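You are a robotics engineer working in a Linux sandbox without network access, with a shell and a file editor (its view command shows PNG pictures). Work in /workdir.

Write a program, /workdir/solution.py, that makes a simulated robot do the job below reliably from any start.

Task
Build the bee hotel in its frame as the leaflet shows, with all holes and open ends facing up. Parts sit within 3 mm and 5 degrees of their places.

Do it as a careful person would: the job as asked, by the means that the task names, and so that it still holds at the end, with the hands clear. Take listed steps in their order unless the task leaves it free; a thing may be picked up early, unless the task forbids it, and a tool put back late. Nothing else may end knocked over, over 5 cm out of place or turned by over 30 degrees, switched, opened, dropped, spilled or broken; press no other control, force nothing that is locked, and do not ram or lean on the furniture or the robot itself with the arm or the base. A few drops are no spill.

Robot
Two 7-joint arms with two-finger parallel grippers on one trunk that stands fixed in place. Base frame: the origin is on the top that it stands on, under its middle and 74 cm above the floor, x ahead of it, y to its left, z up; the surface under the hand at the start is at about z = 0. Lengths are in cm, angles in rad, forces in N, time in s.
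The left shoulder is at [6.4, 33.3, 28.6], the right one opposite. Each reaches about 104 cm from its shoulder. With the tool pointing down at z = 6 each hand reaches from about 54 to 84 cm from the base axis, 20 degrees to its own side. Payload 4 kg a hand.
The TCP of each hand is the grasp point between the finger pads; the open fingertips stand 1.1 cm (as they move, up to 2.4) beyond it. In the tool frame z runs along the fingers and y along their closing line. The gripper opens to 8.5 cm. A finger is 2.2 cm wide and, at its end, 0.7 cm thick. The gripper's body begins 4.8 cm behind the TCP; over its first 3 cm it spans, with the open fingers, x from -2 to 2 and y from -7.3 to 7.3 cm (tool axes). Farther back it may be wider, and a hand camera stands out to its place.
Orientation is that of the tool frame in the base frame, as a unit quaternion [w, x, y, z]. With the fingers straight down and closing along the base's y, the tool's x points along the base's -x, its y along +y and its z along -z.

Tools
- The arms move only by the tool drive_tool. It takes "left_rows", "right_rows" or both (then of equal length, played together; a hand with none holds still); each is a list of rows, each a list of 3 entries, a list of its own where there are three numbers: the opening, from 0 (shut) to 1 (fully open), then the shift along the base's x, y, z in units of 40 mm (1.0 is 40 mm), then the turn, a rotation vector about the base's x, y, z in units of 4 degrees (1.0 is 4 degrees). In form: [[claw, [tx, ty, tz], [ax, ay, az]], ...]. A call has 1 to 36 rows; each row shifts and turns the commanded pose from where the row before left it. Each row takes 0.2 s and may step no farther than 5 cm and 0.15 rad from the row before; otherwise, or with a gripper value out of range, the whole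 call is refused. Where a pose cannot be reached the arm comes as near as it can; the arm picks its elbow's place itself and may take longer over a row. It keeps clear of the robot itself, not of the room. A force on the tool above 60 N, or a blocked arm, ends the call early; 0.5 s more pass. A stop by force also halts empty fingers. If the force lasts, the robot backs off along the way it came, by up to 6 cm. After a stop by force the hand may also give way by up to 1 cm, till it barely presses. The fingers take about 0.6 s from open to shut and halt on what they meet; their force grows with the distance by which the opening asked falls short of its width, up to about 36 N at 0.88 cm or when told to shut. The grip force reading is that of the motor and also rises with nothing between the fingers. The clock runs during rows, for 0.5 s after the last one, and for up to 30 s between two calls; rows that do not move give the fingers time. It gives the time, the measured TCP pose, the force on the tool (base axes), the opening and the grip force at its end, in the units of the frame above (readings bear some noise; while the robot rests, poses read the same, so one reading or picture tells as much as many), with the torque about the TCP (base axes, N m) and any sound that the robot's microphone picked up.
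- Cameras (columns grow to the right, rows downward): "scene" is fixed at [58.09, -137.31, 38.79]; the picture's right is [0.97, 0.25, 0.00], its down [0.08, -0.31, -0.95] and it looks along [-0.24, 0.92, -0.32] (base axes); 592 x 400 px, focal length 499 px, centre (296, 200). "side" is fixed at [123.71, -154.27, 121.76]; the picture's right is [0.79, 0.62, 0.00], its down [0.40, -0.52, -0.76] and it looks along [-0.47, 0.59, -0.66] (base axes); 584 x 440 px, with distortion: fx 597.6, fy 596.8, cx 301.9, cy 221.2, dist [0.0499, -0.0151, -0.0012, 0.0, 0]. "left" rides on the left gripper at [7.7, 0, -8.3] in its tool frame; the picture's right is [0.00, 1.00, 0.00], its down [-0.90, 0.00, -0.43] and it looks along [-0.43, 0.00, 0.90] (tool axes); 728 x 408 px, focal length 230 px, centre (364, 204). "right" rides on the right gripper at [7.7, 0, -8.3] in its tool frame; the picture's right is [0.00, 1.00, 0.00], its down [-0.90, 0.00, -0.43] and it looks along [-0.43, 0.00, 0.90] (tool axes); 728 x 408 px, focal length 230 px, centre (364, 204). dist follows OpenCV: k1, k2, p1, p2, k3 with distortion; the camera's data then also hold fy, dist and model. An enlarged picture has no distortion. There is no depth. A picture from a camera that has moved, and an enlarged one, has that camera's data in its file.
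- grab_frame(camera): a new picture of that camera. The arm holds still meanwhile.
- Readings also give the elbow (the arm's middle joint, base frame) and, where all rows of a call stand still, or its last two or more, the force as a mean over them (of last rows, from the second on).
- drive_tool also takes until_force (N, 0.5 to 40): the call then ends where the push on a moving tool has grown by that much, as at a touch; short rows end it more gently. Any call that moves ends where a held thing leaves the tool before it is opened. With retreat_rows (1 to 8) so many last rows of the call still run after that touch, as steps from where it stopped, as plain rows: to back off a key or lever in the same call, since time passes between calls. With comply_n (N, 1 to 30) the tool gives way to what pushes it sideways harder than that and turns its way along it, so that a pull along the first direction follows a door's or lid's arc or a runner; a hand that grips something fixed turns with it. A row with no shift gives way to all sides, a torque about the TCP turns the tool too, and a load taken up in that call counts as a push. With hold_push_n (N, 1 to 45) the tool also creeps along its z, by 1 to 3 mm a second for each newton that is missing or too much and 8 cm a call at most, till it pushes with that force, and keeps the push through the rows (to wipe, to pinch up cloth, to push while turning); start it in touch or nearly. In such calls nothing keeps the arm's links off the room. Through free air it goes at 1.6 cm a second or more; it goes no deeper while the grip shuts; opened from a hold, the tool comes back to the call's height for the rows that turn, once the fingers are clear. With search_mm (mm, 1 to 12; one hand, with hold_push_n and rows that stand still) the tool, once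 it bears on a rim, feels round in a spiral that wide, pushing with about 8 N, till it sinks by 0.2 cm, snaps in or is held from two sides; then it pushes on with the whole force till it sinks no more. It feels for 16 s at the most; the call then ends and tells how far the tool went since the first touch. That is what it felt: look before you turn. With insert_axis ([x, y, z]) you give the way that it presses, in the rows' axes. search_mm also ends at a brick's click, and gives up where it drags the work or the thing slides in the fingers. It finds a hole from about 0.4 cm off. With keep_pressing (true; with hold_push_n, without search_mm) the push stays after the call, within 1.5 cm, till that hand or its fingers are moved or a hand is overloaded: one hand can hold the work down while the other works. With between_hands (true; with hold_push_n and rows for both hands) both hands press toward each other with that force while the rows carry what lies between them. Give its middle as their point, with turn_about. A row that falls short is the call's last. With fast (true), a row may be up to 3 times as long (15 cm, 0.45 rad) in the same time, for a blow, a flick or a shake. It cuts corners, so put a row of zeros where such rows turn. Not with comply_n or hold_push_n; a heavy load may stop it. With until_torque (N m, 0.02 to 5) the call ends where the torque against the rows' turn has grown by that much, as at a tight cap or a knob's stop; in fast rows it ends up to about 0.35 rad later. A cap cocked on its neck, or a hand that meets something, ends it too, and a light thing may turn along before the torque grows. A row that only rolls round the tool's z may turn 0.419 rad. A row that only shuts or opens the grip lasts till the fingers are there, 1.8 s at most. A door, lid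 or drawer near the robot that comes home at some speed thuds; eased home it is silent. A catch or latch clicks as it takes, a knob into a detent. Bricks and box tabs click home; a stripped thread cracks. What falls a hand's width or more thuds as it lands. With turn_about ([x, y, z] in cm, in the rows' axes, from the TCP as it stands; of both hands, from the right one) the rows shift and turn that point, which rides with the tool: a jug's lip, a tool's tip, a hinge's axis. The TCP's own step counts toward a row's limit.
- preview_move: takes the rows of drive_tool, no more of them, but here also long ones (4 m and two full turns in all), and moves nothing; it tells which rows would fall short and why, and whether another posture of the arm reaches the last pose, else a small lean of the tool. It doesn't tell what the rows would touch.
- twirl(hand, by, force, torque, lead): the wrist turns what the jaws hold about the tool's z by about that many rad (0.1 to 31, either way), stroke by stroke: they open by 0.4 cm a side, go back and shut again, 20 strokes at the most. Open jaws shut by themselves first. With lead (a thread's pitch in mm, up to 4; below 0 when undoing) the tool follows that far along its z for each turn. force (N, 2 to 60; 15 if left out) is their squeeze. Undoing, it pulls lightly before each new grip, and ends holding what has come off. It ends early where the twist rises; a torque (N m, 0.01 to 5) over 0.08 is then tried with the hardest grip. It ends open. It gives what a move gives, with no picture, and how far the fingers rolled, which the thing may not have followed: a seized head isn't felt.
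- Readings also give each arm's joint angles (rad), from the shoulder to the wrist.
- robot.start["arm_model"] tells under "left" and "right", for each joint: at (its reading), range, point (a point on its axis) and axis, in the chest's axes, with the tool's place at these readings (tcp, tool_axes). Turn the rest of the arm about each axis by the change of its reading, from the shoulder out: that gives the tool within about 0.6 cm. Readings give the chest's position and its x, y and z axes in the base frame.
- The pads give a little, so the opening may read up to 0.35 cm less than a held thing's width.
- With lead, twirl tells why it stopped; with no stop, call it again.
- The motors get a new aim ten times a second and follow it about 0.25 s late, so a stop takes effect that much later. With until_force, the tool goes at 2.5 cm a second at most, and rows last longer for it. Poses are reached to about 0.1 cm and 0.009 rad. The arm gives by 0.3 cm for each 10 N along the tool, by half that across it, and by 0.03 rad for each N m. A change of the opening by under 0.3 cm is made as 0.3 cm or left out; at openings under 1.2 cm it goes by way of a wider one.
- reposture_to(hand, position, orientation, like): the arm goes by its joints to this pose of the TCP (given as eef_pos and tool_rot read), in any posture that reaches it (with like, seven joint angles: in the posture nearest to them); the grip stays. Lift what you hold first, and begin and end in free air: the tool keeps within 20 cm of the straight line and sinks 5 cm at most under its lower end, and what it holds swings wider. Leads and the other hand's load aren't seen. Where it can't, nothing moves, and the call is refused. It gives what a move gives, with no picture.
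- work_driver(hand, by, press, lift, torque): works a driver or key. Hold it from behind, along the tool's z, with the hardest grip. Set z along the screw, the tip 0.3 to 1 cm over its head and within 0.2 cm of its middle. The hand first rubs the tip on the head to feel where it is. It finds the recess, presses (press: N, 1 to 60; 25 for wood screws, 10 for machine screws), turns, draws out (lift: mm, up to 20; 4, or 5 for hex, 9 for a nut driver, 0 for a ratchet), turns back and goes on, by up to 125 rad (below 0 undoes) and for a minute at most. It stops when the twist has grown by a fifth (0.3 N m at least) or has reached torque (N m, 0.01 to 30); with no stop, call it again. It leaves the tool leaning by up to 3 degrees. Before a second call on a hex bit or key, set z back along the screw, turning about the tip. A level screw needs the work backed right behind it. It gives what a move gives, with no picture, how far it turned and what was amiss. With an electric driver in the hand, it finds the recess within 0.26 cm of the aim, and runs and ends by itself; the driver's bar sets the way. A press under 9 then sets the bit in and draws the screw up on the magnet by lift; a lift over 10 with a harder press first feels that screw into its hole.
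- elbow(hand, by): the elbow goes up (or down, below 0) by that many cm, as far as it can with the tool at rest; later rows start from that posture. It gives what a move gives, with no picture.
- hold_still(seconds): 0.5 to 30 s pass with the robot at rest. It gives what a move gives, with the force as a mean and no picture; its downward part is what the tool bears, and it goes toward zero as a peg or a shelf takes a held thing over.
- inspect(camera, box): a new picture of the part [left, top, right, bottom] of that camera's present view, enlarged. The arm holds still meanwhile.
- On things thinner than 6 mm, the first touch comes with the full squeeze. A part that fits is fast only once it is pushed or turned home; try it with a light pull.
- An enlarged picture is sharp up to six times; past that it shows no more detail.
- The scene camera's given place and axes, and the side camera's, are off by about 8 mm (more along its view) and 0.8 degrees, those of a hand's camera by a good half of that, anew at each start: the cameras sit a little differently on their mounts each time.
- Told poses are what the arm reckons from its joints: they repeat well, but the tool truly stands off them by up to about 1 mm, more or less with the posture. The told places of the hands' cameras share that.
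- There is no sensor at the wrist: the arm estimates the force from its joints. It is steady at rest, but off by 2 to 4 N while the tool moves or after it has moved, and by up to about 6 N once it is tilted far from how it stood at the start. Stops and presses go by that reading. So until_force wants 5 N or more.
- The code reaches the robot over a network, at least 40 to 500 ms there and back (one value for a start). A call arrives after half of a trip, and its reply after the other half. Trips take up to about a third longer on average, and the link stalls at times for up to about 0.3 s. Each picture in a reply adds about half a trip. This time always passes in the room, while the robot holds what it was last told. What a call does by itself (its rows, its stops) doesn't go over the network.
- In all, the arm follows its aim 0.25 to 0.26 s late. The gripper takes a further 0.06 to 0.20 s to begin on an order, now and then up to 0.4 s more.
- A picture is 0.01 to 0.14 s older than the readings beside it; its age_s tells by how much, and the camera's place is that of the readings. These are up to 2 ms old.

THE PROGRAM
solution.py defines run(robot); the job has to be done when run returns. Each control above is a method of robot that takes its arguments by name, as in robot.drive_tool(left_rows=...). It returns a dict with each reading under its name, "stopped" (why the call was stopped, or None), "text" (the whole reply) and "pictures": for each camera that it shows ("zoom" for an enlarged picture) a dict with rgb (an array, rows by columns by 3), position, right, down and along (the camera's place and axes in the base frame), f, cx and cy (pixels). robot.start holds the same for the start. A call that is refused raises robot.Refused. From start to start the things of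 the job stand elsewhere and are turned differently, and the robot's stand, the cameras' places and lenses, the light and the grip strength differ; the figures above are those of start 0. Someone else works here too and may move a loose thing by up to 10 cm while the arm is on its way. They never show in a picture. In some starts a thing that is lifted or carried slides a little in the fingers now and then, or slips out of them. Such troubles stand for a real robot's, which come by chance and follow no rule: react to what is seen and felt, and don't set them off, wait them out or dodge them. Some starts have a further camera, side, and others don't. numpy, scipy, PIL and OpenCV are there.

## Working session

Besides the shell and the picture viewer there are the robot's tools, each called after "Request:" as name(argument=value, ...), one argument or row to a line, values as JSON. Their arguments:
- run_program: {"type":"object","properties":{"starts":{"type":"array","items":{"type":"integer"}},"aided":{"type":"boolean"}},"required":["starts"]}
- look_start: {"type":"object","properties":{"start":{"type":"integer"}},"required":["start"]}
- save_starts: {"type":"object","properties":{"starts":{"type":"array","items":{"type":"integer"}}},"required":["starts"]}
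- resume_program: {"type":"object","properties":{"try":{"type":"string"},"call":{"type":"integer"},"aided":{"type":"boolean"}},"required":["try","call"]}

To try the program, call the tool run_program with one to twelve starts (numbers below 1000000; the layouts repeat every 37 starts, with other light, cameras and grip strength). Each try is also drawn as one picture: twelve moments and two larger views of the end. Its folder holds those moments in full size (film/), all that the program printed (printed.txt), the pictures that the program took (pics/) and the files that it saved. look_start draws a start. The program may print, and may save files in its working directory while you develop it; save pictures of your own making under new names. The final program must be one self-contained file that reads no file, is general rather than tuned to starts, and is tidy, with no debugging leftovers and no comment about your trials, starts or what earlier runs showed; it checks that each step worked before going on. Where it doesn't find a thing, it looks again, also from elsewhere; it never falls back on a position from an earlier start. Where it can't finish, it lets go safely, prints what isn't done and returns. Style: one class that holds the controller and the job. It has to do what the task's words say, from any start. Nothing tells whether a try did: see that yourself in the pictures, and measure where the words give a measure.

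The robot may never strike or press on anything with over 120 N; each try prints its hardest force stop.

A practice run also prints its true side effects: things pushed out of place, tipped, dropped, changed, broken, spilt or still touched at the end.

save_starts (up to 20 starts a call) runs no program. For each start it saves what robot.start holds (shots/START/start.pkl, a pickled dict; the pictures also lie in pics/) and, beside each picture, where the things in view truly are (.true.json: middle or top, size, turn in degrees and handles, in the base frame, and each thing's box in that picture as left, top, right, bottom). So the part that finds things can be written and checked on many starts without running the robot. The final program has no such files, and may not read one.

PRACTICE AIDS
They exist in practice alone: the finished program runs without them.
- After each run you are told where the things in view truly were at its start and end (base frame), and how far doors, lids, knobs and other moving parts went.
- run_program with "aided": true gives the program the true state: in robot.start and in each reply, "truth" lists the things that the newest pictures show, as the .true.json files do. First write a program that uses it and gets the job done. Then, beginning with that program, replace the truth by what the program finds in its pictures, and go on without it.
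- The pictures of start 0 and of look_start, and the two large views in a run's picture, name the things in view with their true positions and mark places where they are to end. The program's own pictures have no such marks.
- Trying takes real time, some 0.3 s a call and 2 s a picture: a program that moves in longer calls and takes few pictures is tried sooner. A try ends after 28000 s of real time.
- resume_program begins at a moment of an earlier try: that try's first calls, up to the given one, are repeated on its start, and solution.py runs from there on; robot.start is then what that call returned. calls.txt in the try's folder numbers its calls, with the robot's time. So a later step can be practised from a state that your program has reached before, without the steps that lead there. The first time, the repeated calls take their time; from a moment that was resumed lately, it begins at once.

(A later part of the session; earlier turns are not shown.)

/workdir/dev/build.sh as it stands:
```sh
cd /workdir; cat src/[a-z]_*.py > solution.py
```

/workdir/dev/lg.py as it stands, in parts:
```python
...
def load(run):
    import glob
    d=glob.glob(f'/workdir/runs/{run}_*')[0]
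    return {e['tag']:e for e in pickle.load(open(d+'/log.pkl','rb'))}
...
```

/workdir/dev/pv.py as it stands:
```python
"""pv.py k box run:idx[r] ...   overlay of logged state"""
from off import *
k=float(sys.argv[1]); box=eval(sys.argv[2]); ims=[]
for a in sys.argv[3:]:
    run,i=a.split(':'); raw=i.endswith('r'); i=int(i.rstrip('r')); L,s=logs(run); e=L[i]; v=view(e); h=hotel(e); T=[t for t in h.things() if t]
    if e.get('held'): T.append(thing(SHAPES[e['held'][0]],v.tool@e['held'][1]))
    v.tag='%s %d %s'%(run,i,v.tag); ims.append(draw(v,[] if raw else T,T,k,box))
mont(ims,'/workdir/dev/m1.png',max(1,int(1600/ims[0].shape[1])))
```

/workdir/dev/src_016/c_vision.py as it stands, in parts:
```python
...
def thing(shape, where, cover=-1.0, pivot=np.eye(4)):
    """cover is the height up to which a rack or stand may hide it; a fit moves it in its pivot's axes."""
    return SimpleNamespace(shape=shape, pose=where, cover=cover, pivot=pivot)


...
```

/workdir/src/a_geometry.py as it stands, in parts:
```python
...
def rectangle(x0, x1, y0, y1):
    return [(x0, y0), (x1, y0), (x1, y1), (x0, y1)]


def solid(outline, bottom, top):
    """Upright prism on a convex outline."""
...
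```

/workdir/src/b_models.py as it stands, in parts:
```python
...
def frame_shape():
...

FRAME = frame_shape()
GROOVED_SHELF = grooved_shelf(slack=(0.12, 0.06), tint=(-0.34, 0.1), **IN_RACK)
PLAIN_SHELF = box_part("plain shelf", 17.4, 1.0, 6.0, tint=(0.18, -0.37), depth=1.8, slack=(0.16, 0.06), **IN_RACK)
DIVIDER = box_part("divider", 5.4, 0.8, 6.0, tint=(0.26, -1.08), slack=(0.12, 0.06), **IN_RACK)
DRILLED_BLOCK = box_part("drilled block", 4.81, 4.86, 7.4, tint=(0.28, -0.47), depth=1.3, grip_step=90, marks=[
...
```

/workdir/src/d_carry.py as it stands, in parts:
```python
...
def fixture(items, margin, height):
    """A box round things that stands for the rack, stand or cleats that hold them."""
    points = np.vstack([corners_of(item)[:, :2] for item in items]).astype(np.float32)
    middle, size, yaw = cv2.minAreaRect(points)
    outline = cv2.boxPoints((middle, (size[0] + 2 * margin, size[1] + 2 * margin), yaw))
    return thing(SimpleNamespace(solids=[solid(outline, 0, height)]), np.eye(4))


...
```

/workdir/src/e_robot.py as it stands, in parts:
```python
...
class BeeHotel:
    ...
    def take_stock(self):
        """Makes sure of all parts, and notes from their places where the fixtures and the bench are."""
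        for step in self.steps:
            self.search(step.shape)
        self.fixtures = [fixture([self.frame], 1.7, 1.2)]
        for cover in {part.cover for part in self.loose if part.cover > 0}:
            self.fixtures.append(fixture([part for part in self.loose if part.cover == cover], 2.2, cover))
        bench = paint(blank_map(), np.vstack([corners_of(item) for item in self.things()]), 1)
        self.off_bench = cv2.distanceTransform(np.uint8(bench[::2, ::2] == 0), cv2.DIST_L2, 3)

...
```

View /workdir/dev/m1.png

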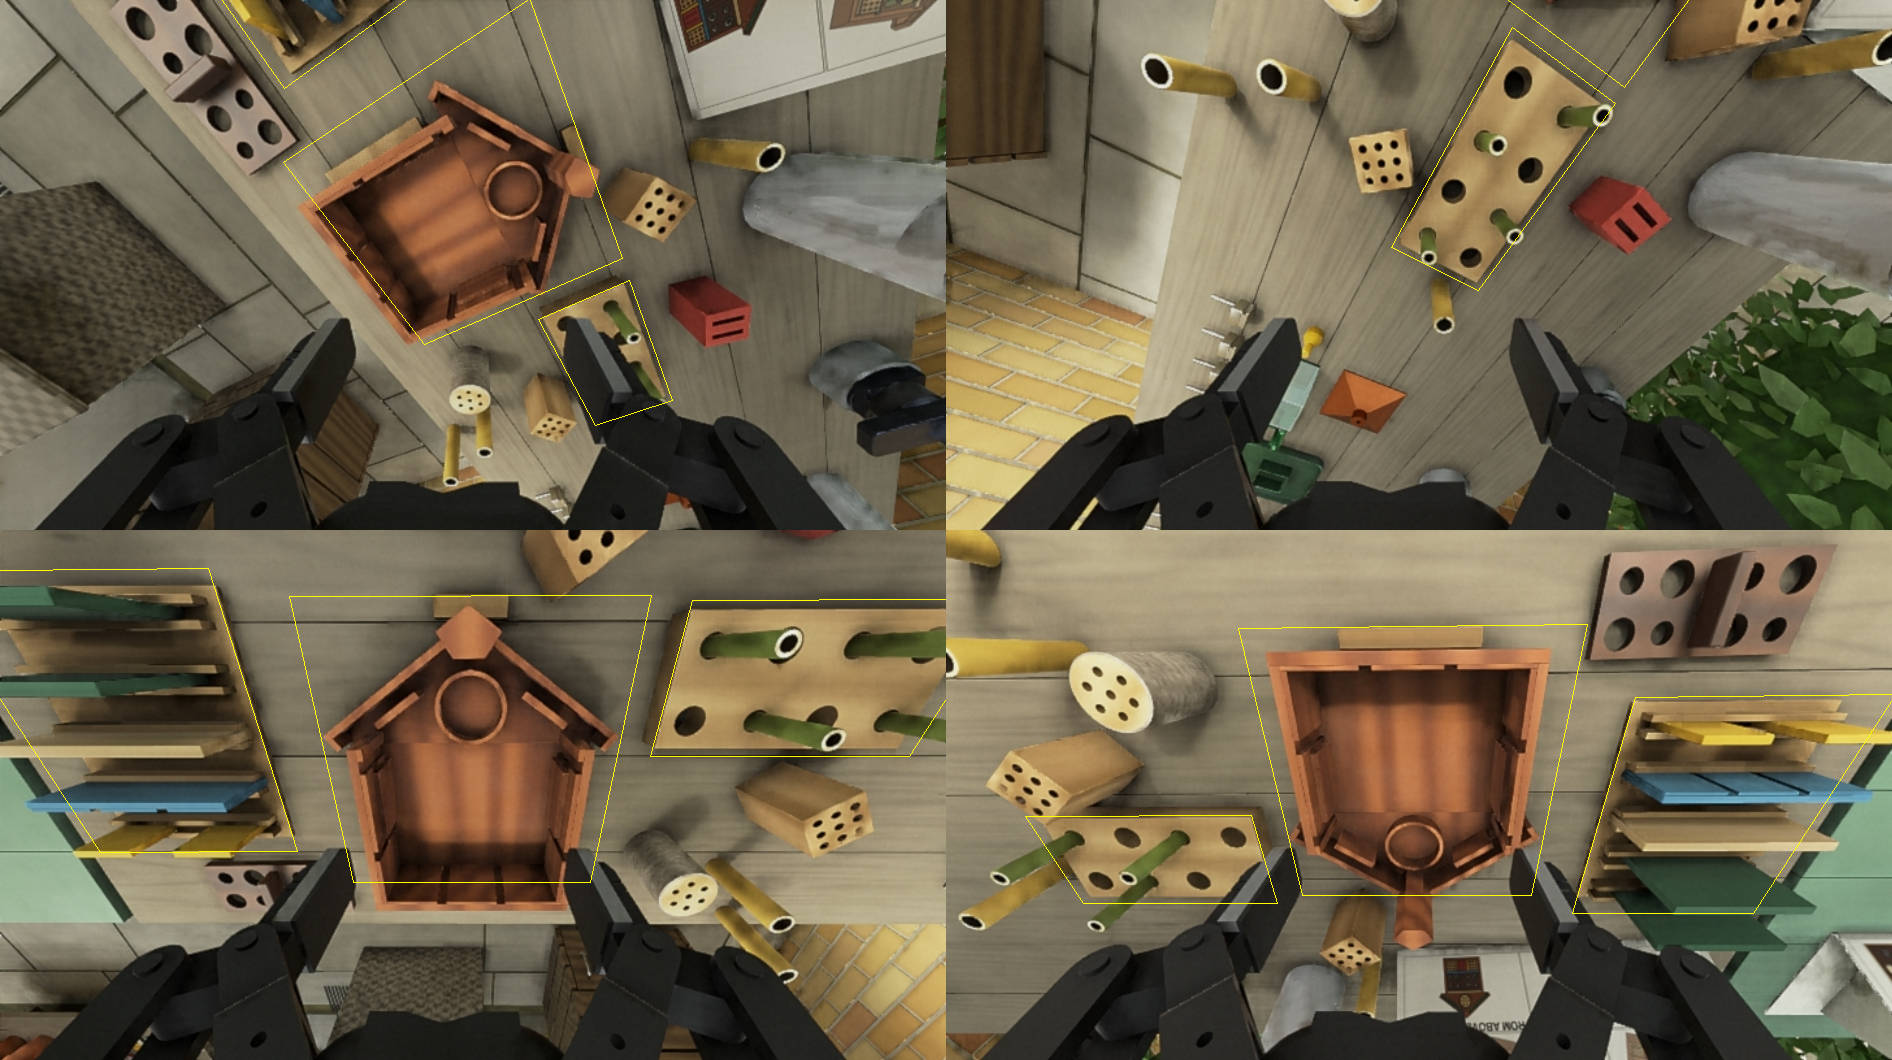

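```bash
cd /workdir; python3 - <<'EOF'
p='/workdir/src/b_models.py'; s=open(p).read()
def rep(a,b):
    global s
    assert s.count(a)==1,(s.count(a),a)
    s=s.replace(a,b)
rep('''FRAME = frame_shape()
''','''FRAME = frame_shape()
CLEATS = SimpleNamespace(solids=[solid(rectangle(*box), 0, 1.2) for box in (
    (0, 1.7, -5.6, 5.6), (-27.8, -26, -3, 3), (-14, -3, -11.4, -9.6), (-14, -3, 9.6, 11.4))])
''')
open(p,'w').write(s)
p='/workdir/src/e_robot.py'; s=open(p).read()
rep("self.fixtures = [fixture([self.frame], 1.7, 1.2)]","self.fixtures = [thing(CLEATS, self.frame.pose)]")
open(p,'w').write(s)
p='/workdir/src/d_carry.py'; s=open(p).read()
rep("stands for the rack, stand or cleats that hold them","stands for the rack or stand that holds them")
open(p,'w').write(s)
EOF
sh dev/build.sh; cd dev; python3 t9.py 016_start9 | cut -c1-170
```

```text
0 grooved shelf 0.03s cost 0.9 [(1, 3.8), (13, 8.4), (20, 8.4)] len 37 tilt 0.0 clear 1.3 yaw [118. 151.]
1 plain shelf 0.03s cost 0.8 [(1, 3.8), (10, 5.4), (20, 8.4), (4, 8.4)] len 37 tilt 0.0 clear 1.3 yaw [126. 156.]
2 divider 0.18s cost 1.4 [(1, 3.8), (40, 5.5), (2, 8.4), (9, 8.5)] len 44 tilt 0.0 clear 1.3 yaw [140. 224.]
3 divider 0.14s cost 1.4 [(1, 3.8), (45, 8.4), (8, 8.5)] len 52 tilt 0.0 clear 1.5 yaw [123. 213.]
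4 drilled block 0.06s cost 6.0 [(25, 8.4), (8, 8.5)] len 33 tilt 0.0 clear 2.7 yaw [188. 213.]
5 drilled block 0.24s cost 5.8 [(50, 8.4), (8, 8.5)] len 51 tilt 0.0 clear 1.2 yaw [165. 275.]
6 lacewing block 0.15s cost 8.8 [(21, 8.4), (15, 9.9)] len 29 tilt 0.0 clear 3.1 yaw [ 90. 178.]
7 cane plate 0.05s cost 0.8 [(40, 8.5), (18, 8.6)] len 63 tilt 0.0 clear 2.7 yaw [201. 231.]
8 thick cane 0.15s cost 3.0 [(54, 8.5), (10, 10.3), (7, 8.5)] len 60 tilt 0.0 clear 1.2 yaw [ 89. 181.]
9 thick cane 0.16s cost 3.5 [(39, 8.5), (9, 8.6)] len 35 tilt 0.0 clear 1.6 yaw [ 70. 190.]
10 thick cane 0.11s cost 2.8 [(51, 8.5), (6, 8.5)] len 54 tilt 0.0 clear 1.6 yaw [128. 202.]
11 thick cane 0.04s cost 2.0 [(1, 4.5), (77, 8.6), (6, 8.6)] len 99 tilt 0.0 clear 1.1 yaw [182. 263.]
12 thin cane 0.18s cost 4.8 [(1, 4.5), (54, 8.5), (3, 11.4), (7, 11.4)] len 53 tilt 0.0 clear 1.6 yaw [ 51. 186.]
13 thin cane 0.22s cost 6.6 [(1, 4.5), (40, 8.6), (6, 11.5), (11, 10.4)] len 49 tilt 0.0 clear 1.6 yaw [ 80. 192.]
14 thin cane 0.16s cost 3.3 [(1, 4.5), (93, 8.5), (6, 11.4), (1, 11.4)] len 98 tilt 0.0 clear 1.0 yaw [129. 217.]
15 thin cane 0.17s cost 8.4 [(1, 4.5), (45, 8.6), (6, 11.5), (1, 11.5)] len 40 tilt 0.0 clear 1.6 yaw [ 54. 195.]
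16 log 0.03s cost 0.8 [(20, 4.5), (4, 8.5), (14, 8.6)] len 42 tilt 0.0 clear 2.3 yaw [165. 207.]
17 roof board 0.04s cost 0.8 [(1, 3.8), (28, 5.4), (2, 5.4)] len 31 tilt 0.0 clear 1.1 yaw [155. 187.]
18 roof board 0.19s cost 0.9 [(1, 3.8), (89, 8.4), (11, 5.4)] len 99 tilt 0.0 clear 1.0 yaw [107. 257.]
```

Request:
run_program(
  starts=[3,5,7,8,40,42,44,45],
)

```text
start 3: the program ran to its end; ended at 486 s after 268 calls; force stops 0; side effects: none; picture: runs/017_start3/film.png
truly, at the start (base frame, cm): grooved shelf board middle [41.5, -79.0, 3.6], turned 90.0 degrees; plain shelf board middle [36.5, -79.0, 3.6], turned 90.0 degrees; divider board middle [46.5, -83.7, 3.6], turned 90.0 degrees; drilled block middle [15.4, -36.4, 3.7], turned -127.0 degrees; roof board middle [31.5, -79.0, 5.0], turned 90.0 degrees; divider board middle [46.5, -74.3, 3.6], turned 90.0 degrees; drilled block middle [23.1, -16.5, 3.7], turned 95.0 degrees; roof board middle [26.5, -79.0, 5.0], turned 90.0 degrees; lacewing block middle [44.1, -0.9, 3.7], turned 153.0 degrees; cane plate middle [55.7, -84.7, 1.7], turned -97.0 degrees; thick bamboo cane middle [20.0, -59.3, 4.5], turned -57.0 degrees; thin bamboo cane middle [29.0, -29.5, 4.5], turned 90.0 degrees; thin bamboo cane middle [35.0, -23.7, 4.5], turned 90.0 degrees; thick bamboo cane middle [42.4, -19.1, 4.5], turned 113.0 degrees; thick bamboo cane middle [48.9, -31.2, 4.5], turned 149.0 degrees; thin bamboo cane middle [29.0, -17.9, 4.5], turned 90.0 degrees
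truly, at the end (base frame, cm): grooved shelf board middle [46.4, -49.0, 4.2], turned 90.0 degrees; plain shelf board middle [37.8, -49.0, 4.2], turned 90.0 degrees; divider board middle [49.4, -52.0, 4.2], turned -180.0 degrees; drilled block middle [49.4, -43.1, 4.9], turned -90.0 degrees; roof board middle [31.5, -79.0, 5.0], turned 90.0 degrees; divider board middle [49.4, -46.0, 4.2], turned -180.0 degrees; drilled block middle [49.3, -54.9, 4.9], turned 90.0 degrees; roof board middle [26.5, -79.0, 5.0], turned 90.0 degrees; lacewing block middle [44.1, -0.9, 3.7], turned 153.0 degrees; cane plate middle [55.7, -84.7, 1.7], turned -97.0 degrees; thick bamboo cane middle [20.0, -59.3, 4.5], turned -57.0 degrees; thin bamboo cane middle [29.0, -29.5, 4.5], turned 90.0 degrees; thin bamboo cane middle [35.0, -23.7, 4.5], turned 90.0 degrees; thick bamboo cane middle [42.4, -19.1, 4.5], turned 113.0 degrees; thick bamboo cane middle [48.9, -31.2, 4.5], turned 149.0 degrees; thin bamboo cane middle [29.0, -17.9, 4.5], turned 90.0 degrees
19 [ 53.095 -49.03    0.   ] -0.023322181586176403
step 6 the lacewing block could not be taken up

start 5: the program ran to its end; ended at 1302 s after 587 calls; force stops 0; side effects: none; picture: runs/017_start5/film.png
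truly, at the start (base frame, cm): grooved shelf board middle [41.5, -79.0, 3.6], turned 90.0 degrees; plain shelf board middle [36.5, -79.0, 3.6], turned 90.0 degrees; divider board middle [46.5, -83.7, 3.6], turned 90.0 degrees; drilled block middle [45.9, -23.7, 3.7], turned -127.0 degrees; roof board middle [31.5, -79.0, 5.0], turned 90.0 degrees; divider board middle [46.5, -74.3, 3.6], turned 90.0 degrees; drilled block middle [24.0, -3.4, 3.7], turned -126.0 degrees; roof board middle [26.5, -79.0, 5.0], turned 90.0 degrees; lacewing block middle [41.4, -14.4, 3.7], turned -46.0 degrees; cane plate middle [57.4, -79.2, 1.7], turned -92.0 degrees; thick bamboo cane middle [57.4, -38.7, 4.5], turned -79.0 degrees; thin bamboo cane middle [29.0, -29.5, 4.5], turned 90.0 degrees; thin bamboo cane middle [35.0, -23.7, 4.5], turned 90.0 degrees; thick bamboo cane middle [38.6, -3.2, 4.5], turned 143.0 degrees; thick bamboo cane middle [23.6, -38.2, 4.5], turned 82.0 degrees; thin bamboo cane middle [29.0, -17.9, 4.5], turned 90.0 degrees
truly, at the end (base frame, cm): grooved shelf board middle [46.4, -49.0, 4.2], turned 90.0 degrees; plain shelf board middle [37.8, -49.0, 4.2], turned 90.0 degrees; divider board middle [49.4, -51.9, 4.2], turned -180.0 degrees; drilled block middle [49.3, -54.8, 4.9], turned -90.0 degrees; roof board middle [32.9, -42.6, 5.6], turned -125.0 degrees; divider board middle [49.4, -46.0, 4.2], turned -180.0 degrees; drilled block middle [49.4, -43.1, 4.9], turned 90.0 degrees; roof board middle [33.0, -55.5, 5.6], turned 125.0 degrees; lacewing block middle [49.4, -48.9, 4.9], turned -90.0 degrees; cane plate middle [42.2, -49.1, 7.3], turned -90.0 degrees; thick bamboo cane middle [44.0, -46.3, 5.7], turned -169.0 degrees; thin bamboo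 cane middle [44.1, -42.7, 5.7], turned 30.0 degrees; thin bamboo cane middle [40.4, -46.2, 5.7], turned -14.0 degrees; thick bamboo cane middle [40.4, -51.9, 5.7], turned 27.0 degrees; thick bamboo cane middle [44.0, -55.3, 5.7], turned 117.0 degrees; thin bamboo cane middle [44.0, -51.8, 5.7], turned 150.0 degrees
19 [ 53.023 -48.994  -0.   ] 0.005157801890021553
the drilled block slipped out of the fingers [27.2 -0.8  9.8] 316.3 stopped in row 7 (

start 7: the program ran to its end; ended at 1413 s after 605 calls; force stops 0; side effects: none; picture: runs/017_start7/film.png
truly, at the start (base frame, cm): grooved shelf board middle [41.5, -79.0, 3.6], turned 90.0 degrees; plain shelf board middle [36.5, -79.0, 3.6], turned 90.0 degrees; divider board middle [46.5, -83.7, 3.6], turned 90.0 degrees; drilled block middle [58.1, -39.4, 3.7], turned 52.0 degrees; roof board middle [31.5, -79.0, 5.0], turned 90.0 degrees; divider board middle [46.5, -74.3, 3.6], turned 90.0 degrees; drilled block middle [19.5, -24.1, 3.7], turned -31.0 degrees; roof board middle [26.5, -79.0, 5.0], turned 90.0 degrees; lacewing block middle [41.2, -20.6, 3.7], turned -102.0 degrees; cane plate middle [55.6, -82.6, 1.7], turned 96.0 degrees; thick bamboo cane middle [35.0, -7.9, 4.5], turned -16.0 degrees; thin bamboo cane middle [29.0, -29.5, 4.5], turned 90.0 degrees; thin bamboo cane middle [35.0, -23.7, 4.5], turned 90.0 degrees; thick bamboo cane middle [43.9, -9.2, 4.5], turned 57.0 degrees; thick bamboo cane middle [12.5, -28.6, 4.5], turned -166.0 degrees; thin bamboo cane middle [29.0, -17.9, 4.5], turned 90.0 degrees
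truly, at the end (base frame, cm): grooved shelf board middle [46.4, -49.1, 4.2], turned 90.0 degrees; plain shelf board middle [37.8, -49.1, 4.2], turned 90.0 degrees; divider board middle [49.4, -52.0, 4.2], turned 180.0 degrees; drilled block middle [49.3, -54.9, 4.9], turned -90.0 degrees; roof board middle [33.1, -42.6, 5.6], turned -125.0 degrees; divider board middle [49.4, -46.2, 4.2], turned 180.0 degrees; drilled block middle [49.5, -43.3, 4.9], turned -90.0 degrees; roof board middle [33.0, -55.5, 5.6], turned 125.0 degrees; lacewing block middle [49.3, -49.1, 4.9], turned 90.0 degrees; cane plate middle [42.2, -49.1, 7.3], turned 90.0 degrees; thick bamboo cane middle [40.3, -42.9, 5.7], turned -91.0 degrees; thin bamboo cane middle [44.2, -42.8, 5.7], turned 120.0 degrees; thin bamboo cane middle [40.4, -46.2, 5.7], turned 168.0 degrees; thick bamboo cane middle [40.3, -51.9, 5.7], turned -48.0 degrees; thick bamboo cane middle [44.1, -55.5, 5.7], turned -163.0 degrees; thin bamboo cane middle [44.0, -52.0, 5.7], turned -31.0 degrees
19 [ 53.08  -49.015   0.   ] 0.0467120436151898
the plain shelf slipped out of the fingers [ 36.6 -78.9  10. ] 130.5 stopped in row 3 (

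start 8: the program crashed; ended at 108 s after 78 calls; force stops 0; side effects: none; picture: runs/017_start8/film.png
truly, at the start (base frame, cm): grooved shelf board middle [41.5, -79.0, 3.6], turned 90.0 degrees; plain shelf board middle [36.5, -79.0, 3.6], turned 90.0 degrees; divider board middle [46.5, -83.7, 3.6], turned 90.0 degrees; drilled block middle [57.6, -37.9, 3.7], turned -77.0 degrees; roof board middle [31.5, -79.0, 5.0], turned 90.0 degrees; divider board middle [46.5, -74.3, 3.6], turned 90.0 degrees; drilled block middle [42.7, -2.7, 3.7], turned 152.0 degrees; roof board middle [26.5, -79.0, 5.0], turned 90.0 degrees; lacewing block middle [16.9, -21.7, 3.7], turned 96.0 degrees; cane plate middle [54.9, -74.7, 1.7], turned -109.0 degrees; thick bamboo cane middle [38.9, -26.5, 4.5], turned 177.0 degrees; thin bamboo cane middle [29.0, -29.5, 4.5], turned 90.0 degrees; thin bamboo cane middle [35.0, -23.7, 4.5], turned 90.0 degrees; thick bamboo cane middle [10.2, -39.9, 4.5], turned 9.0 degrees; thick bamboo cane middle [23.1, -24.7, 4.5], turned 119.0 degrees; thin bamboo cane middle [29.0, -17.9, 4.5], turned 90.0 degrees
truly, at the end (base frame, cm): grooved shelf board middle [41.5, -79.0, 3.6], turned 90.0 degrees; plain shelf board middle [36.5, -79.0, 3.6], turned 90.0 degrees; divider board middle [46.5, -83.7, 3.6], turned 90.0 degrees; drilled block middle [57.6, -37.9, 3.7], turned -77.0 degrees; roof board middle [31.5, -79.0, 5.0], turned 90.0 degrees; divider board middle [46.5, -74.3, 3.6], turned 90.0 degrees; drilled block middle [42.7, -2.7, 3.7], turned 152.0 degrees; roof board middle [26.5, -79.0, 5.0], turned 90.0 degrees; lacewing block middle [16.9, -21.7, 3.7], turned 96.0 degrees; cane plate middle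 [54.9, -74.7, 1.7], turned -109.0 degrees; thick bamboo cane middle [38.9, -26.5, 4.5], turned 177.0 degrees; thin bamboo cane middle [29.0, -29.5, 4.5], turned 90.0 degrees; thin bamboo cane middle [35.0, -23.7, 4.5], turned 90.0 degrees; thick bamboo cane middle [10.2, -39.9, 4.5], turned 9.0 degrees; thick bamboo cane middle [23.1, -24.7, 4.5], turned 119.0 degrees; thin bamboo cane middle [29.0, -17.9, 4.5], turned 90.0 degrees
Traceback (most recent call last):
  File "solution.py", line 1376, in run
    h.park_left_arm(); h.tag = 'survey'; h.survey(); h.take_stock(); print(len(h.loose), h.frame.pose[:3, 3], heading(h.frame.pose[:, 0]))
                                                     ~~~~~~~~~~~~^^
  File "solution.py", line 1007, in take_stock
    self.search(step.shape)
    ~~~~~~~~~~~^^^^^^^^^^^^
  File "solution.py", line 1043, in search
    raise RuntimeError(f"a {shape.name} was not found")
RuntimeError: a thick cane was not found

start 40: the program ran to its end; ended at 456 s after 256 calls; force stops 0; side effects: none; picture: runs/017_start40/film.png
truly, at the start (base frame, cm): grooved shelf board middle [41.5, -79.0, 3.6], turned 90.0 degrees; plain shelf board middle [36.5, -79.0, 3.6], turned 90.0 degrees; divider board middle [46.5, -83.7, 3.6], turned 90.0 degrees; drilled block middle [15.4, -36.4, 3.7], turned -127.0 degrees; roof board middle [31.5, -79.0, 5.0], turned 90.0 degrees; divider board middle [46.5, -74.3, 3.6], turned 90.0 degrees; drilled block middle [23.1, -16.5, 3.7], turned 95.0 degrees; roof board middle [26.5, -79.0, 5.0], turned 90.0 degrees; lacewing block middle [44.1, -0.9, 3.7], turned 153.0 degrees; cane plate middle [55.7, -84.7, 1.7], turned -97.0 degrees; thick bamboo cane middle [20.0, -59.3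, 4.5], turned -57.0 degrees; thin bamboo cane middle [29.0, -29.5, 4.5], turned 90.0 degrees; thin bamboo cane middle [35.0, -23.7, 4.5], turned 90.0 degrees; thick bamboo cane middle [42.4, -19.1, 4.5], turned 113.0 degrees; thick bamboo cane middle [48.9, -31.2, 4.5], turned 149.0 degrees; thin bamboo cane middle [29.0, -17.9, 4.5], turned 90.0 degrees
truly, at the end (base frame, cm): grooved shelf board middle [46.2, -49.0, 4.2], turned 90.0 degrees; plain shelf board middle [37.7, -48.9, 4.2], turned 90.0 degrees; divider board middle [49.2, -51.9, 4.2], turned -180.0 degrees; drilled block middle [49.2, -43.1, 4.9], turned -91.0 degrees; roof board middle [31.5, -79.0, 5.0], turned 90.0 degrees; divider board middle [49.2, -46.1, 4.2], turned -179.0 degrees; drilled block middle [49.2, -54.9, 4.9], turned 90.0 degrees; roof board middle [26.5, -79.0, 5.0], turned 90.0 degrees; lacewing block middle [44.1, -0.9, 3.7], turned 153.0 degrees; cane plate middle [55.7, -84.7, 1.7], turned -97.0 degrees; thick bamboo cane middle [20.0, -59.3, 4.5], turned -57.0 degrees; thin bamboo cane middle [29.0, -29.5, 4.5], turned 90.0 degrees; thin bamboo cane middle [35.0, -23.7, 4.5], turned 90.0 degrees; thick bamboo cane middle [42.4, -19.1, 4.5], turned 113.0 degrees; thick bamboo cane middle [48.9, -31.2, 4.5], turned 149.0 degrees; thin bamboo cane middle [29.0, -17.9, 4.5], turned 90.0 degrees
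19 [ 53.039 -48.91   -0.   ] 0.11143736694769264
step 6 the lacewing block could not be taken up

start 42: the program ran to its end; ended at 1177 s after 599 calls; force stops 0; side effects: none; picture: runs/017_start42/film.png
truly, at the start (base frame, cm): grooved shelf board middle [41.5, -79.0, 3.6], turned 90.0 degrees; plain shelf board middle [36.5, -79.0, 3.6], turned 90.0 degrees; divider board middle [46.5, -83.7, 3.6], turned 90.0 degrees; drilled block middle [46.0, -23.7, 3.7], turned -127.0 degrees; roof board middle [31.5, -79.0, 5.0], turned 90.0 degrees; divider board middle [46.5, -74.3, 3.6], turned 90.0 degrees; drilled block middle [24.0, -3.4, 3.7], turned -126.0 degrees; roof board middle [26.5, -79.0, 5.0], turned 90.0 degrees; lacewing block middle [41.4, -14.4, 3.7], turned -46.0 degrees; cane plate middle [57.4, -79.2, 1.7], turned -92.0 degrees; thick bamboo cane middle [57.4, -38.6, 4.5], turned -79.0 degrees; thin bamboo cane middle [29.0, -29.5, 4.5], turned 90.0 degrees; thin bamboo cane middle [35.0, -23.7, 4.5], turned 90.0 degrees; thick bamboo cane middle [38.6, -3.2, 4.5], turned 143.0 degrees; thick bamboo cane middle [23.6, -38.2, 4.5], turned 82.0 degrees; thin bamboo cane middle [29.0, -17.9, 4.5], turned 90.0 degrees
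truly, at the end (base frame, cm): grooved shelf board middle [46.3, -49.0, 4.2], turned 90.0 degrees; plain shelf board middle [37.7, -49.0, 4.2], turned 90.0 degrees; divider board middle [49.4, -52.0, 4.2], turned 180.0 degrees; drilled block middle [49.3, -54.9, 4.9], turned 90.0 degrees; roof board middle [33.0, -42.6, 5.6], turned -125.0 degrees; divider board middle [49.3, -46.1, 4.2], turned 180.0 degrees; drilled block middle [49.3, -43.1, 4.9], turned 90.0 degrees; roof board middle [33.0, -55.4, 5.6], turned 125.0 degrees; lacewing block middle [49.3, -49.0, 4.9], turned -90.0 degrees; cane plate middle [42.1, -49.1, 7.3], turned -90.0 degrees; thick bamboo cane middle [43.9, -46.4, 5.7], turned -169.0 degrees; thin bamboo cane middle [44.0, -42.8, 5.7], turned 120.0 degrees; thin bamboo cane middle [40.4, -46.3, 5.7], turned 166.0 degrees; thick bamboo cane middle [40.3, -51.9, 5.7], turned 24.0 degrees; thick bamboo cane middle [44.0, -55.4, 5.7], turned 128.0 degrees; thin bamboo cane middle [44.0, -52.0, 5.7], turned -31.0 degrees
19 [ 53.056 -49.053  -0.   ] -0.01938190640532228

start 44: the program ran to its end; ended at 1449 s after 558 calls; force stops 0; side effects: none; picture: runs/017_start44/film.png
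truly, at the start (base frame, cm): grooved shelf board middle [41.5, -79.0, 3.6], turned 90.0 degrees; plain shelf board middle [36.5, -79.0, 3.6], turned 90.0 degrees; divider board middle [46.5, -83.7, 3.6], turned 90.0 degrees; drilled block middle [58.1, -39.4, 3.7], turned 52.0 degrees; roof board middle [31.5, -79.0, 5.0], turned 90.0 degrees; divider board middle [46.5, -74.3, 3.6], turned 90.0 degrees; drilled block middle [19.5, -24.1, 3.7], turned -31.0 degrees; roof board middle [26.5, -79.0, 5.0], turned 90.0 degrees; lacewing block middle [41.2, -20.6, 3.7], turned -102.0 degrees; cane plate middle [55.6, -82.6, 1.7], turned 96.0 degrees; thick bamboo cane middle [35.0, -7.9, 4.5], turned -16.0 degrees; thin bamboo cane middle [29.0, -29.5, 4.5], turned 90.0 degrees; thin bamboo cane middle [35.0, -23.7, 4.5], turned 90.0 degrees; thick bamboo cane middle [43.9, -9.2, 4.5], turned 57.0 degrees; thick bamboo cane middle [12.5, -28.6, 4.5], turned -166.0 degrees; thin bamboo cane middle [29.0, -17.9, 4.5], turned 90.0 degrees
truly, at the end (base frame, cm): grooved shelf board middle [46.4, -49.0, 4.2], turned 90.0 degrees; plain shelf board middle [37.7, -49.0, 4.2], turned 90.0 degrees; divider board middle [49.3, -52.0, 4.2], turned -180.0 degrees; drilled block middle [49.3, -54.9, 4.9], turned 90.0 degrees; roof board middle [33.0, -42.6, 5.6], turned -125.0 degrees; divider board middle [49.3, -46.1, 4.2], turned 180.0 degrees; drilled block middle [49.3, -43.1, 4.9], turned -90.0 degrees; roof board middle [32.9, -55.5, 5.6], turned 125.0 degrees; lacewing block middle [49.4, -49.0, 4.9], turned 90.0 degrees; cane plate middle [42.2, -49.0, 7.3], turned 90.0 degrees; thick bamboo cane middle [40.4, -42.8, 5.7], turned -60.0 degrees; thin bamboo cane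 middle [44.1, -42.7, 5.7], turned 120.0 degrees; thin bamboo cane middle [40.3, -46.3, 5.7], turned -15.0 degrees; thick bamboo cane middle [40.3, -51.9, 5.7], turned -48.0 degrees; thick bamboo cane middle [44.1, -55.4, 5.7], turned -167.0 degrees; thin bamboo cane middle [44.1, -51.8, 5.7], turned 149.0 degrees
19 [ 53.044 -48.971  -0.   ] 0.05734255376021567

start 45: the program ran to its end; ended at 1146 s after 553 calls; force stops 0; side effects: none; picture: runs/017_start45/film.png
truly, at the start (base frame, cm): grooved shelf board middle [41.5, -79.0, 3.6], turned 90.0 degrees; plain shelf board middle [36.5, -79.0, 3.6], turned 90.0 degrees; divider board middle [46.5, -83.7, 3.6], turned 90.0 degrees; drilled block middle [57.6, -37.9, 3.7], turned -77.0 degrees; roof board middle [31.5, -79.0, 5.0], turned 90.0 degrees; divider board middle [46.5, -74.3, 3.6], turned 90.0 degrees; drilled block middle [42.7, -2.7, 3.7], turned 152.0 degrees; roof board middle [26.5, -79.0, 5.0], turned 90.0 degrees; lacewing block middle [16.9, -21.7, 3.7], turned 96.0 degrees; cane plate middle [54.9, -74.7, 1.7], turned -109.0 degrees; thick bamboo cane middle [38.9, -26.5, 4.5], turned 177.0 degrees; thin bamboo cane middle [29.0, -29.5, 4.5], turned 90.0 degrees; thin bamboo cane middle [35.0, -23.7, 4.5], turned 90.0 degrees; thick bamboo cane middle [10.2, -39.9, 4.5], turned 9.0 degrees; thick bamboo cane middle [23.1, -24.7, 4.5], turned 119.0 degrees; thin bamboo cane middle [29.0, -17.9, 4.5], turned 90.0 degrees
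truly, at the end (base frame, cm): grooved shelf board middle [46.3, -49.1, 4.2], turned 90.0 degrees; plain shelf board middle [37.7, -49.1, 4.2], turned 90.0 degrees; divider board middle [49.4, -52.0, 4.2], turned 180.0 degrees; drilled block middle [49.4, -55.0, 4.9], turned -90.0 degrees; roof board middle [33.0, -42.6, 5.6], turned -125.0 degrees; divider board middle [49.4, -46.2, 4.2], turned 180.0 degrees; drilled block middle [49.4, -43.2, 4.9], turned 90.0 degrees; roof board middle [33.0, -55.5, 5.6], turned 125.0 degrees; lacewing block middle [49.3, -49.0, 4.9], turned -91.0 degrees; cane plate middle [42.1, -49.1, 7.3], turned -91.0 degrees; thick bamboo cane middle [40.3, -51.9, 5.7], turned 101.0 degrees; thin bamboo cane middle [44.1, -42.9, 5.7], turned 30.0 degrees; thin bamboo cane middle [40.2, -46.3, 5.7], turned -15.0 degrees; thick bamboo cane middle [43.9, -55.5, 5.7], turned -67.0 degrees; thick bamboo cane middle [44.0, -46.4, 5.7], turned -2.0 degrees; thin bamboo cane middle [44.0, -51.8, 5.7], turned 148.0 degrees
19 [ 53.114 -49.031  -0.   ] 0.004334961521185968
```

```bash
cd /workdir/dev; python3 rep.py 017; grep -A22 "step 6" ../runs/017_start3/notes.txt | cut -c1-150
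```

```text
##### 3
0  entry 0.89 [-0. -0.05 -0.01 -0.03 -0.08 -0.07] #20
0  in hand [-0.02 -0. -0.15 -0.1 -0.27 -0.02] (0.74,135) (0.84,176) #26
1  in hand [ 0.42 -0.12 0.25 0.48 5.63 0.48] (0.93,134) SLID #32
1  in hand [-0.17 -0.03 -0.1 -0.17 -0.04 0.19] (0.93,168) (0.94,160) SLID #35
5  seen [ 0.26 -0.18 -2.24] (0.17,197) #79
6 FAILED RuntimeError('the lacewing block could not be taken up') #108
##### 5
0  entry 0.86 [ 0.02 -0.06 -0.04 0.06 -0.34 -0.07] #20
4  lost in path of 105 from [23.9 -3.45 9.43] to [ 57. -55.05 16.66] #66
4 LOST ed one [27.18 -0.82  9.77] #66
4  search near drilled block 0 #70
8  in hand [-1.16 -0.06 1.29 0.23 -4.78 0.01] (0.97,87) SLID #119
10  in hand [ 0.02 -0.02 0.13 -0.04 -0.03 0.01] (0.96,77) (0.80,44) SLID #144
13  in hand [-0.05 -0.04 -0.07 -0.21 -0.93 0.08] (0.84,70) (0.89,46) SLID #179
15  in hand [ 0. -0.03 -0.13 -0.12 -0.53 0. ] (0.92,69) (1.00,36) SLID #205
16  seen [-0.15 -0.21 0. ] (0.32,122) #209
16  seen [-0.01 0. -0. ] (0.71,122) #211
16  in hand [-0.19 -0.05 0.12 0.09 -1.16 -0.03] (0.78,118) SLID #212
16  in hand [-0.13 -0.02 0.03 0.08 0.23 -0.03] (0.82,116) (0.95,81) SLID #215
18  in hand [-0.35 -0.04 0.05 0.1 -2.81 0.31] (0.91,100) SLID #235
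##### 7
1  lost in path of 3 from [ 36.57 -78.95 8.28] to [ 36.57 -78.95 10.35] #25
1 LOST one [ 36.6  -78.92  10.03] #25
1  search near plain shelf 0 #29
7  in hand [-0.01 -0.06 0.59 0.3 -0.83 -0.01] (0.85,247) #104
7  in hand [-0.08 0.05 0.69 -1.43 -1.13 0.68] (0.64,237) (0.53,247) #111
7  in hand [-0.03 0.15 0.59 -3.38 -0.73 0.24] (0.91,230) #111
7  in hand [-0.04 -0.02 0.61 -1.34 -0.63 -0.21] (0.91,246) (0.94,327) #113
8  entry 0.89 [ 0.04 0.04 -0.01 0.28 -0.11 0.11] #124
11  in hand [ 0.09 -0.07 0.29 0.16 1.42 -0.09] (0.94,87) SLID #156
12  in hand [-0.04 -0.09 0.2 0.11 -0.44 0.01] (0.98,68) (0.93,46) SLID #172
##### 8
None  search thick cane 37.00 1 #20
None  search thick cane 44.00 1 #28
None  search thick cane 30.00 1 #36
##### 40
2  in hand [ 0.52 0.03 -0.08 -0.2 15.62 -0.07] (0.96,48) SLID #40
2  in hand [ 0.14 -0.02 -0.05 -0.03 1.26 -0.07] (0.94,55) (0.85,61) SLID #43
2  in hand [ 0.13 -0.01 0.31 -0.04 -0.27 -0.08] (0.98,56) (0.92,72) #45
3  in hand [ 1.34 -0.04 -0.49 0.23 14.32 -0.34] (0.84,49) SLID #52
3  in hand [ 0.59 -0.04 1.12 0.02 0.4 -0.12] (0.98,66) SLID #53
4  in hand [ 0.13 -0.02 0.38 -0.01 0.41 0.06] (0.93,188) #66
6 FAILED RuntimeError('the lacewing block could not be taken up') #102
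##### 42
1  in hand [ 0.26 0.01 -0.19 -0.57 2.71 0.51] (0.98,162) #28
1  in hand [ 0.27 0.02 -0. -0.69 2.81 0.46] (0.99,165) SLID #29
16  in hand [-0.14 -0.06 0.06 0.11 0.36 -0.06] (0.84,120) (0.88,78) SLID #200
17  entry 0.74 [-0.01 -0.01 -0.16 0.18 0.29 0.24] #213
18  in hand [-0.17 -0.08 -0.22 0.32 -2.31 0.2 ] (0.92,100) SLID #224
##### 44
##### 45
1  in hand [ 0.47 -0.03 -0.46 0.02 4.93 0.13] (0.96,119) SLID #26
1  in hand [ 0.32 -0.05 -0.16 -0.08 4.04 -0.12] (0.90,121) #28
1  in hand [-0.05 -0.05 -0.09 -0.15 -0.15 0.01] (0.96,76) (0.96,150) SLID #30
3  in hand [ 0.37 -0.02 -0.15 -0.15 13.54 0.17] (0.93,58) SLID #50
3  in hand [-0.02 -0.06 -0.07 -0.1 -0.53 0.08] (1.00,63) (0.88,69) SLID #53
10  in hand [-0. -0.02 -0.11 -0.29 -0.62 0.14] (0.90,84) (0.68,51) SLID #132
11  seen [ 0.02 0.04 -0. ] (0.73,94) #138
11  in hand [-0.21 -0.07 0.04 0.1 -2.04 -0.05] (0.96,86) (0.78,77) #142
15  in hand [ 0.05 -0.07 -0.14 -0.13 -0.08 0. ] (0.98,66) (0.94,36) SLID #190
16  in hand [ 0.08 -0.04 0.01 -0.24 1.71 0.01] (0.89,102) (0.82,51) SLID #203
== step 6 t 428.10 #92
pick lacewing block 6.42 0 0 [44.14 -0.79  0.  ] #92
  seen [-0.04 -0.05  0.77] (0.97,151) #93
  seen [-0.05  0.01 -0.48] (0.95,126) #94
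pick lacewing block 6.42 0 0 [44.05 -0.82  0.  ] #94
  seen [ 0.01 -0.02 -0.07] (0.99,151) #95
  seen [-0.02  0.    0.12] (0.99,139) #96
pick lacewing block 6.42 0 0 [44.04 -0.84  0.  ] #96
  seen [ 0.02 -0.02 -0.74] (0.98,151) #97
  seen [-0.    0.04  1.2 ] (0.97,151) #98
pick lacewing block 6.42 0 0 [44.06 -0.81  0.  ] #98
  seen [ 0.03 -0.04 -0.34] (1.00,151) #99
  seen [-0.01 -0.01 -0.63] (0.99,151) #100
pick lacewing block 6.42 0 0 [44.08 -0.86  0.  ] #100
  seen [-0.05 -0.    0.63] (1.00,151) #101
  seen [0.02 0.03 0.02] (0.98,151) #102
pick lacewing block 6.42 0 0 [44.06 -0.83  0.  ] #102
  seen [0.03 0.   0.1 ] (1.00,151) #103
  seen [ 0.01 -0.   -1.06] (0.97,151) #104
pick lacewing block 6.42 0 0 [44.1  -0.83  0.  ] #104
  seen [-0.01 -0.05  0.29] (0.99,151) #105
  seen [-0.01  0.01  0.  ] (0.98,151) #106
pick lacewing block 6.42 0 0 [44.07 -0.87  0.  ] #106
```

```bash
cd /workdir/dev; cat > tr.py <<'EOF'
import pickle,sys,numpy as np
np.set_printoptions(precision=2,suppress=True,linewidth=200)
T=pickle.load(open(f'/workdir/runs/{sys.argv[1]}/trace.pkl','rb'))
rows=[t for t in T if t[0]==sys.argv[2]]
a,b=(int(x) for x in sys.argv[3:5]) if sys.argv[3:] else (0,99)
for t in rows[a:b]: print(t[1],t[2] or '',t[3],t[4],'err',t[5],t[6].round(1),'F',t[7],'gap',t[8],'J',np.array(t[9]),(t[10] or '')[:70])
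EOF
python3 tr.py 017_start3 step6 0 8; grep -n "gap" ../runs/016_start3/notes.txt | head -8; python3 pv.py 1.3 None 017_start3:94 017_start8:21r 017_start8:16r 017_start8:32r
```

```text
15  431.9 [46.26, -4.23, 12.79] err [ 2.12 -3.44  0.19] [-1.1  1.1  2.5] F [1.0, 0.7, -0.2] gap 8.47 J [ 3.06 -1.17  1.64  1.6   1.15  1.51 -1.92] 
2  433.5 [46.28, -4.16, 12.44] err [ 2.18 -3.33  2.34] [-1.   1.1  1.3] F [-0.1, 0.3, 0.2] gap 6.0 J [ 3.06 -1.19  1.63  1.6   1.17  1.52 -1.94] 
5 {'until_force': 12} 435.1 [46.26, -4.17, 10.54] err [ 2.16 -3.34  2.3 ] [-1.1  1.2  1.3] F [-0.2, 0.7, -0.3] gap 6.0 J [ 3.06 -1.24  1.62  1.62  1.22  1.53 -1.96] 
5  436.9 [46.28, -4.1, 15.74] err [ 2.18 -3.27  2.34] [-1.2  1.1  1.3] F [-0.2, -0.5, 1.5] gap 6.0 J [ 3.06 -1.16  1.57  1.56  1.14  1.59 -1.92] 
4  438.8 [46.23, -4.15, 14.93] err [ 2.18 -3.33  2.33] [-1.1  1.1  1.3] F [0.6, 1.2, 2.4] gap 8.47 J [ 3.06 -1.17  1.58  1.57  1.15  1.58 -1.94] 
3  440.3 [46.01, -3.91, 13.99] err [ 1.95 -3.07  3.89] [-0.3  1.   1.4] F [1.1, 0.2, 1.2] gap 6.0 J [ 3.06 -1.16  1.62  1.59  1.14  1.53 -1.94] 
5 {'until_force': 12} 441.9 [45.97, -3.87, 12.21] err [ 1.91 -3.03  3.97] [-0.3  1.   1.4] F [-0.5, 0.2, 0.7] gap 6.0 J [ 3.06 -1.2   1.62  1.61  1.18  1.52 -1.96] 
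5  443.8 [45.94, -3.92, 17.37] err [ 1.88 -3.08  3.97] [-0.3  1.   1.4] F [0.9, 0.6, -0.7] gap 6.0 J [ 3.06 -1.12  1.57  1.55  1.1   1.59 -1.92] 
6:    gap 1.01 #14
26:    gap 1.01 #23
46:    gap 0.79 #32
66:    gap 0.79 #41
89:    gap 4.87 #52
112:    gap 4.87 #63
142:    gap 4.85 #76
162:    gap 1.20 #85
```

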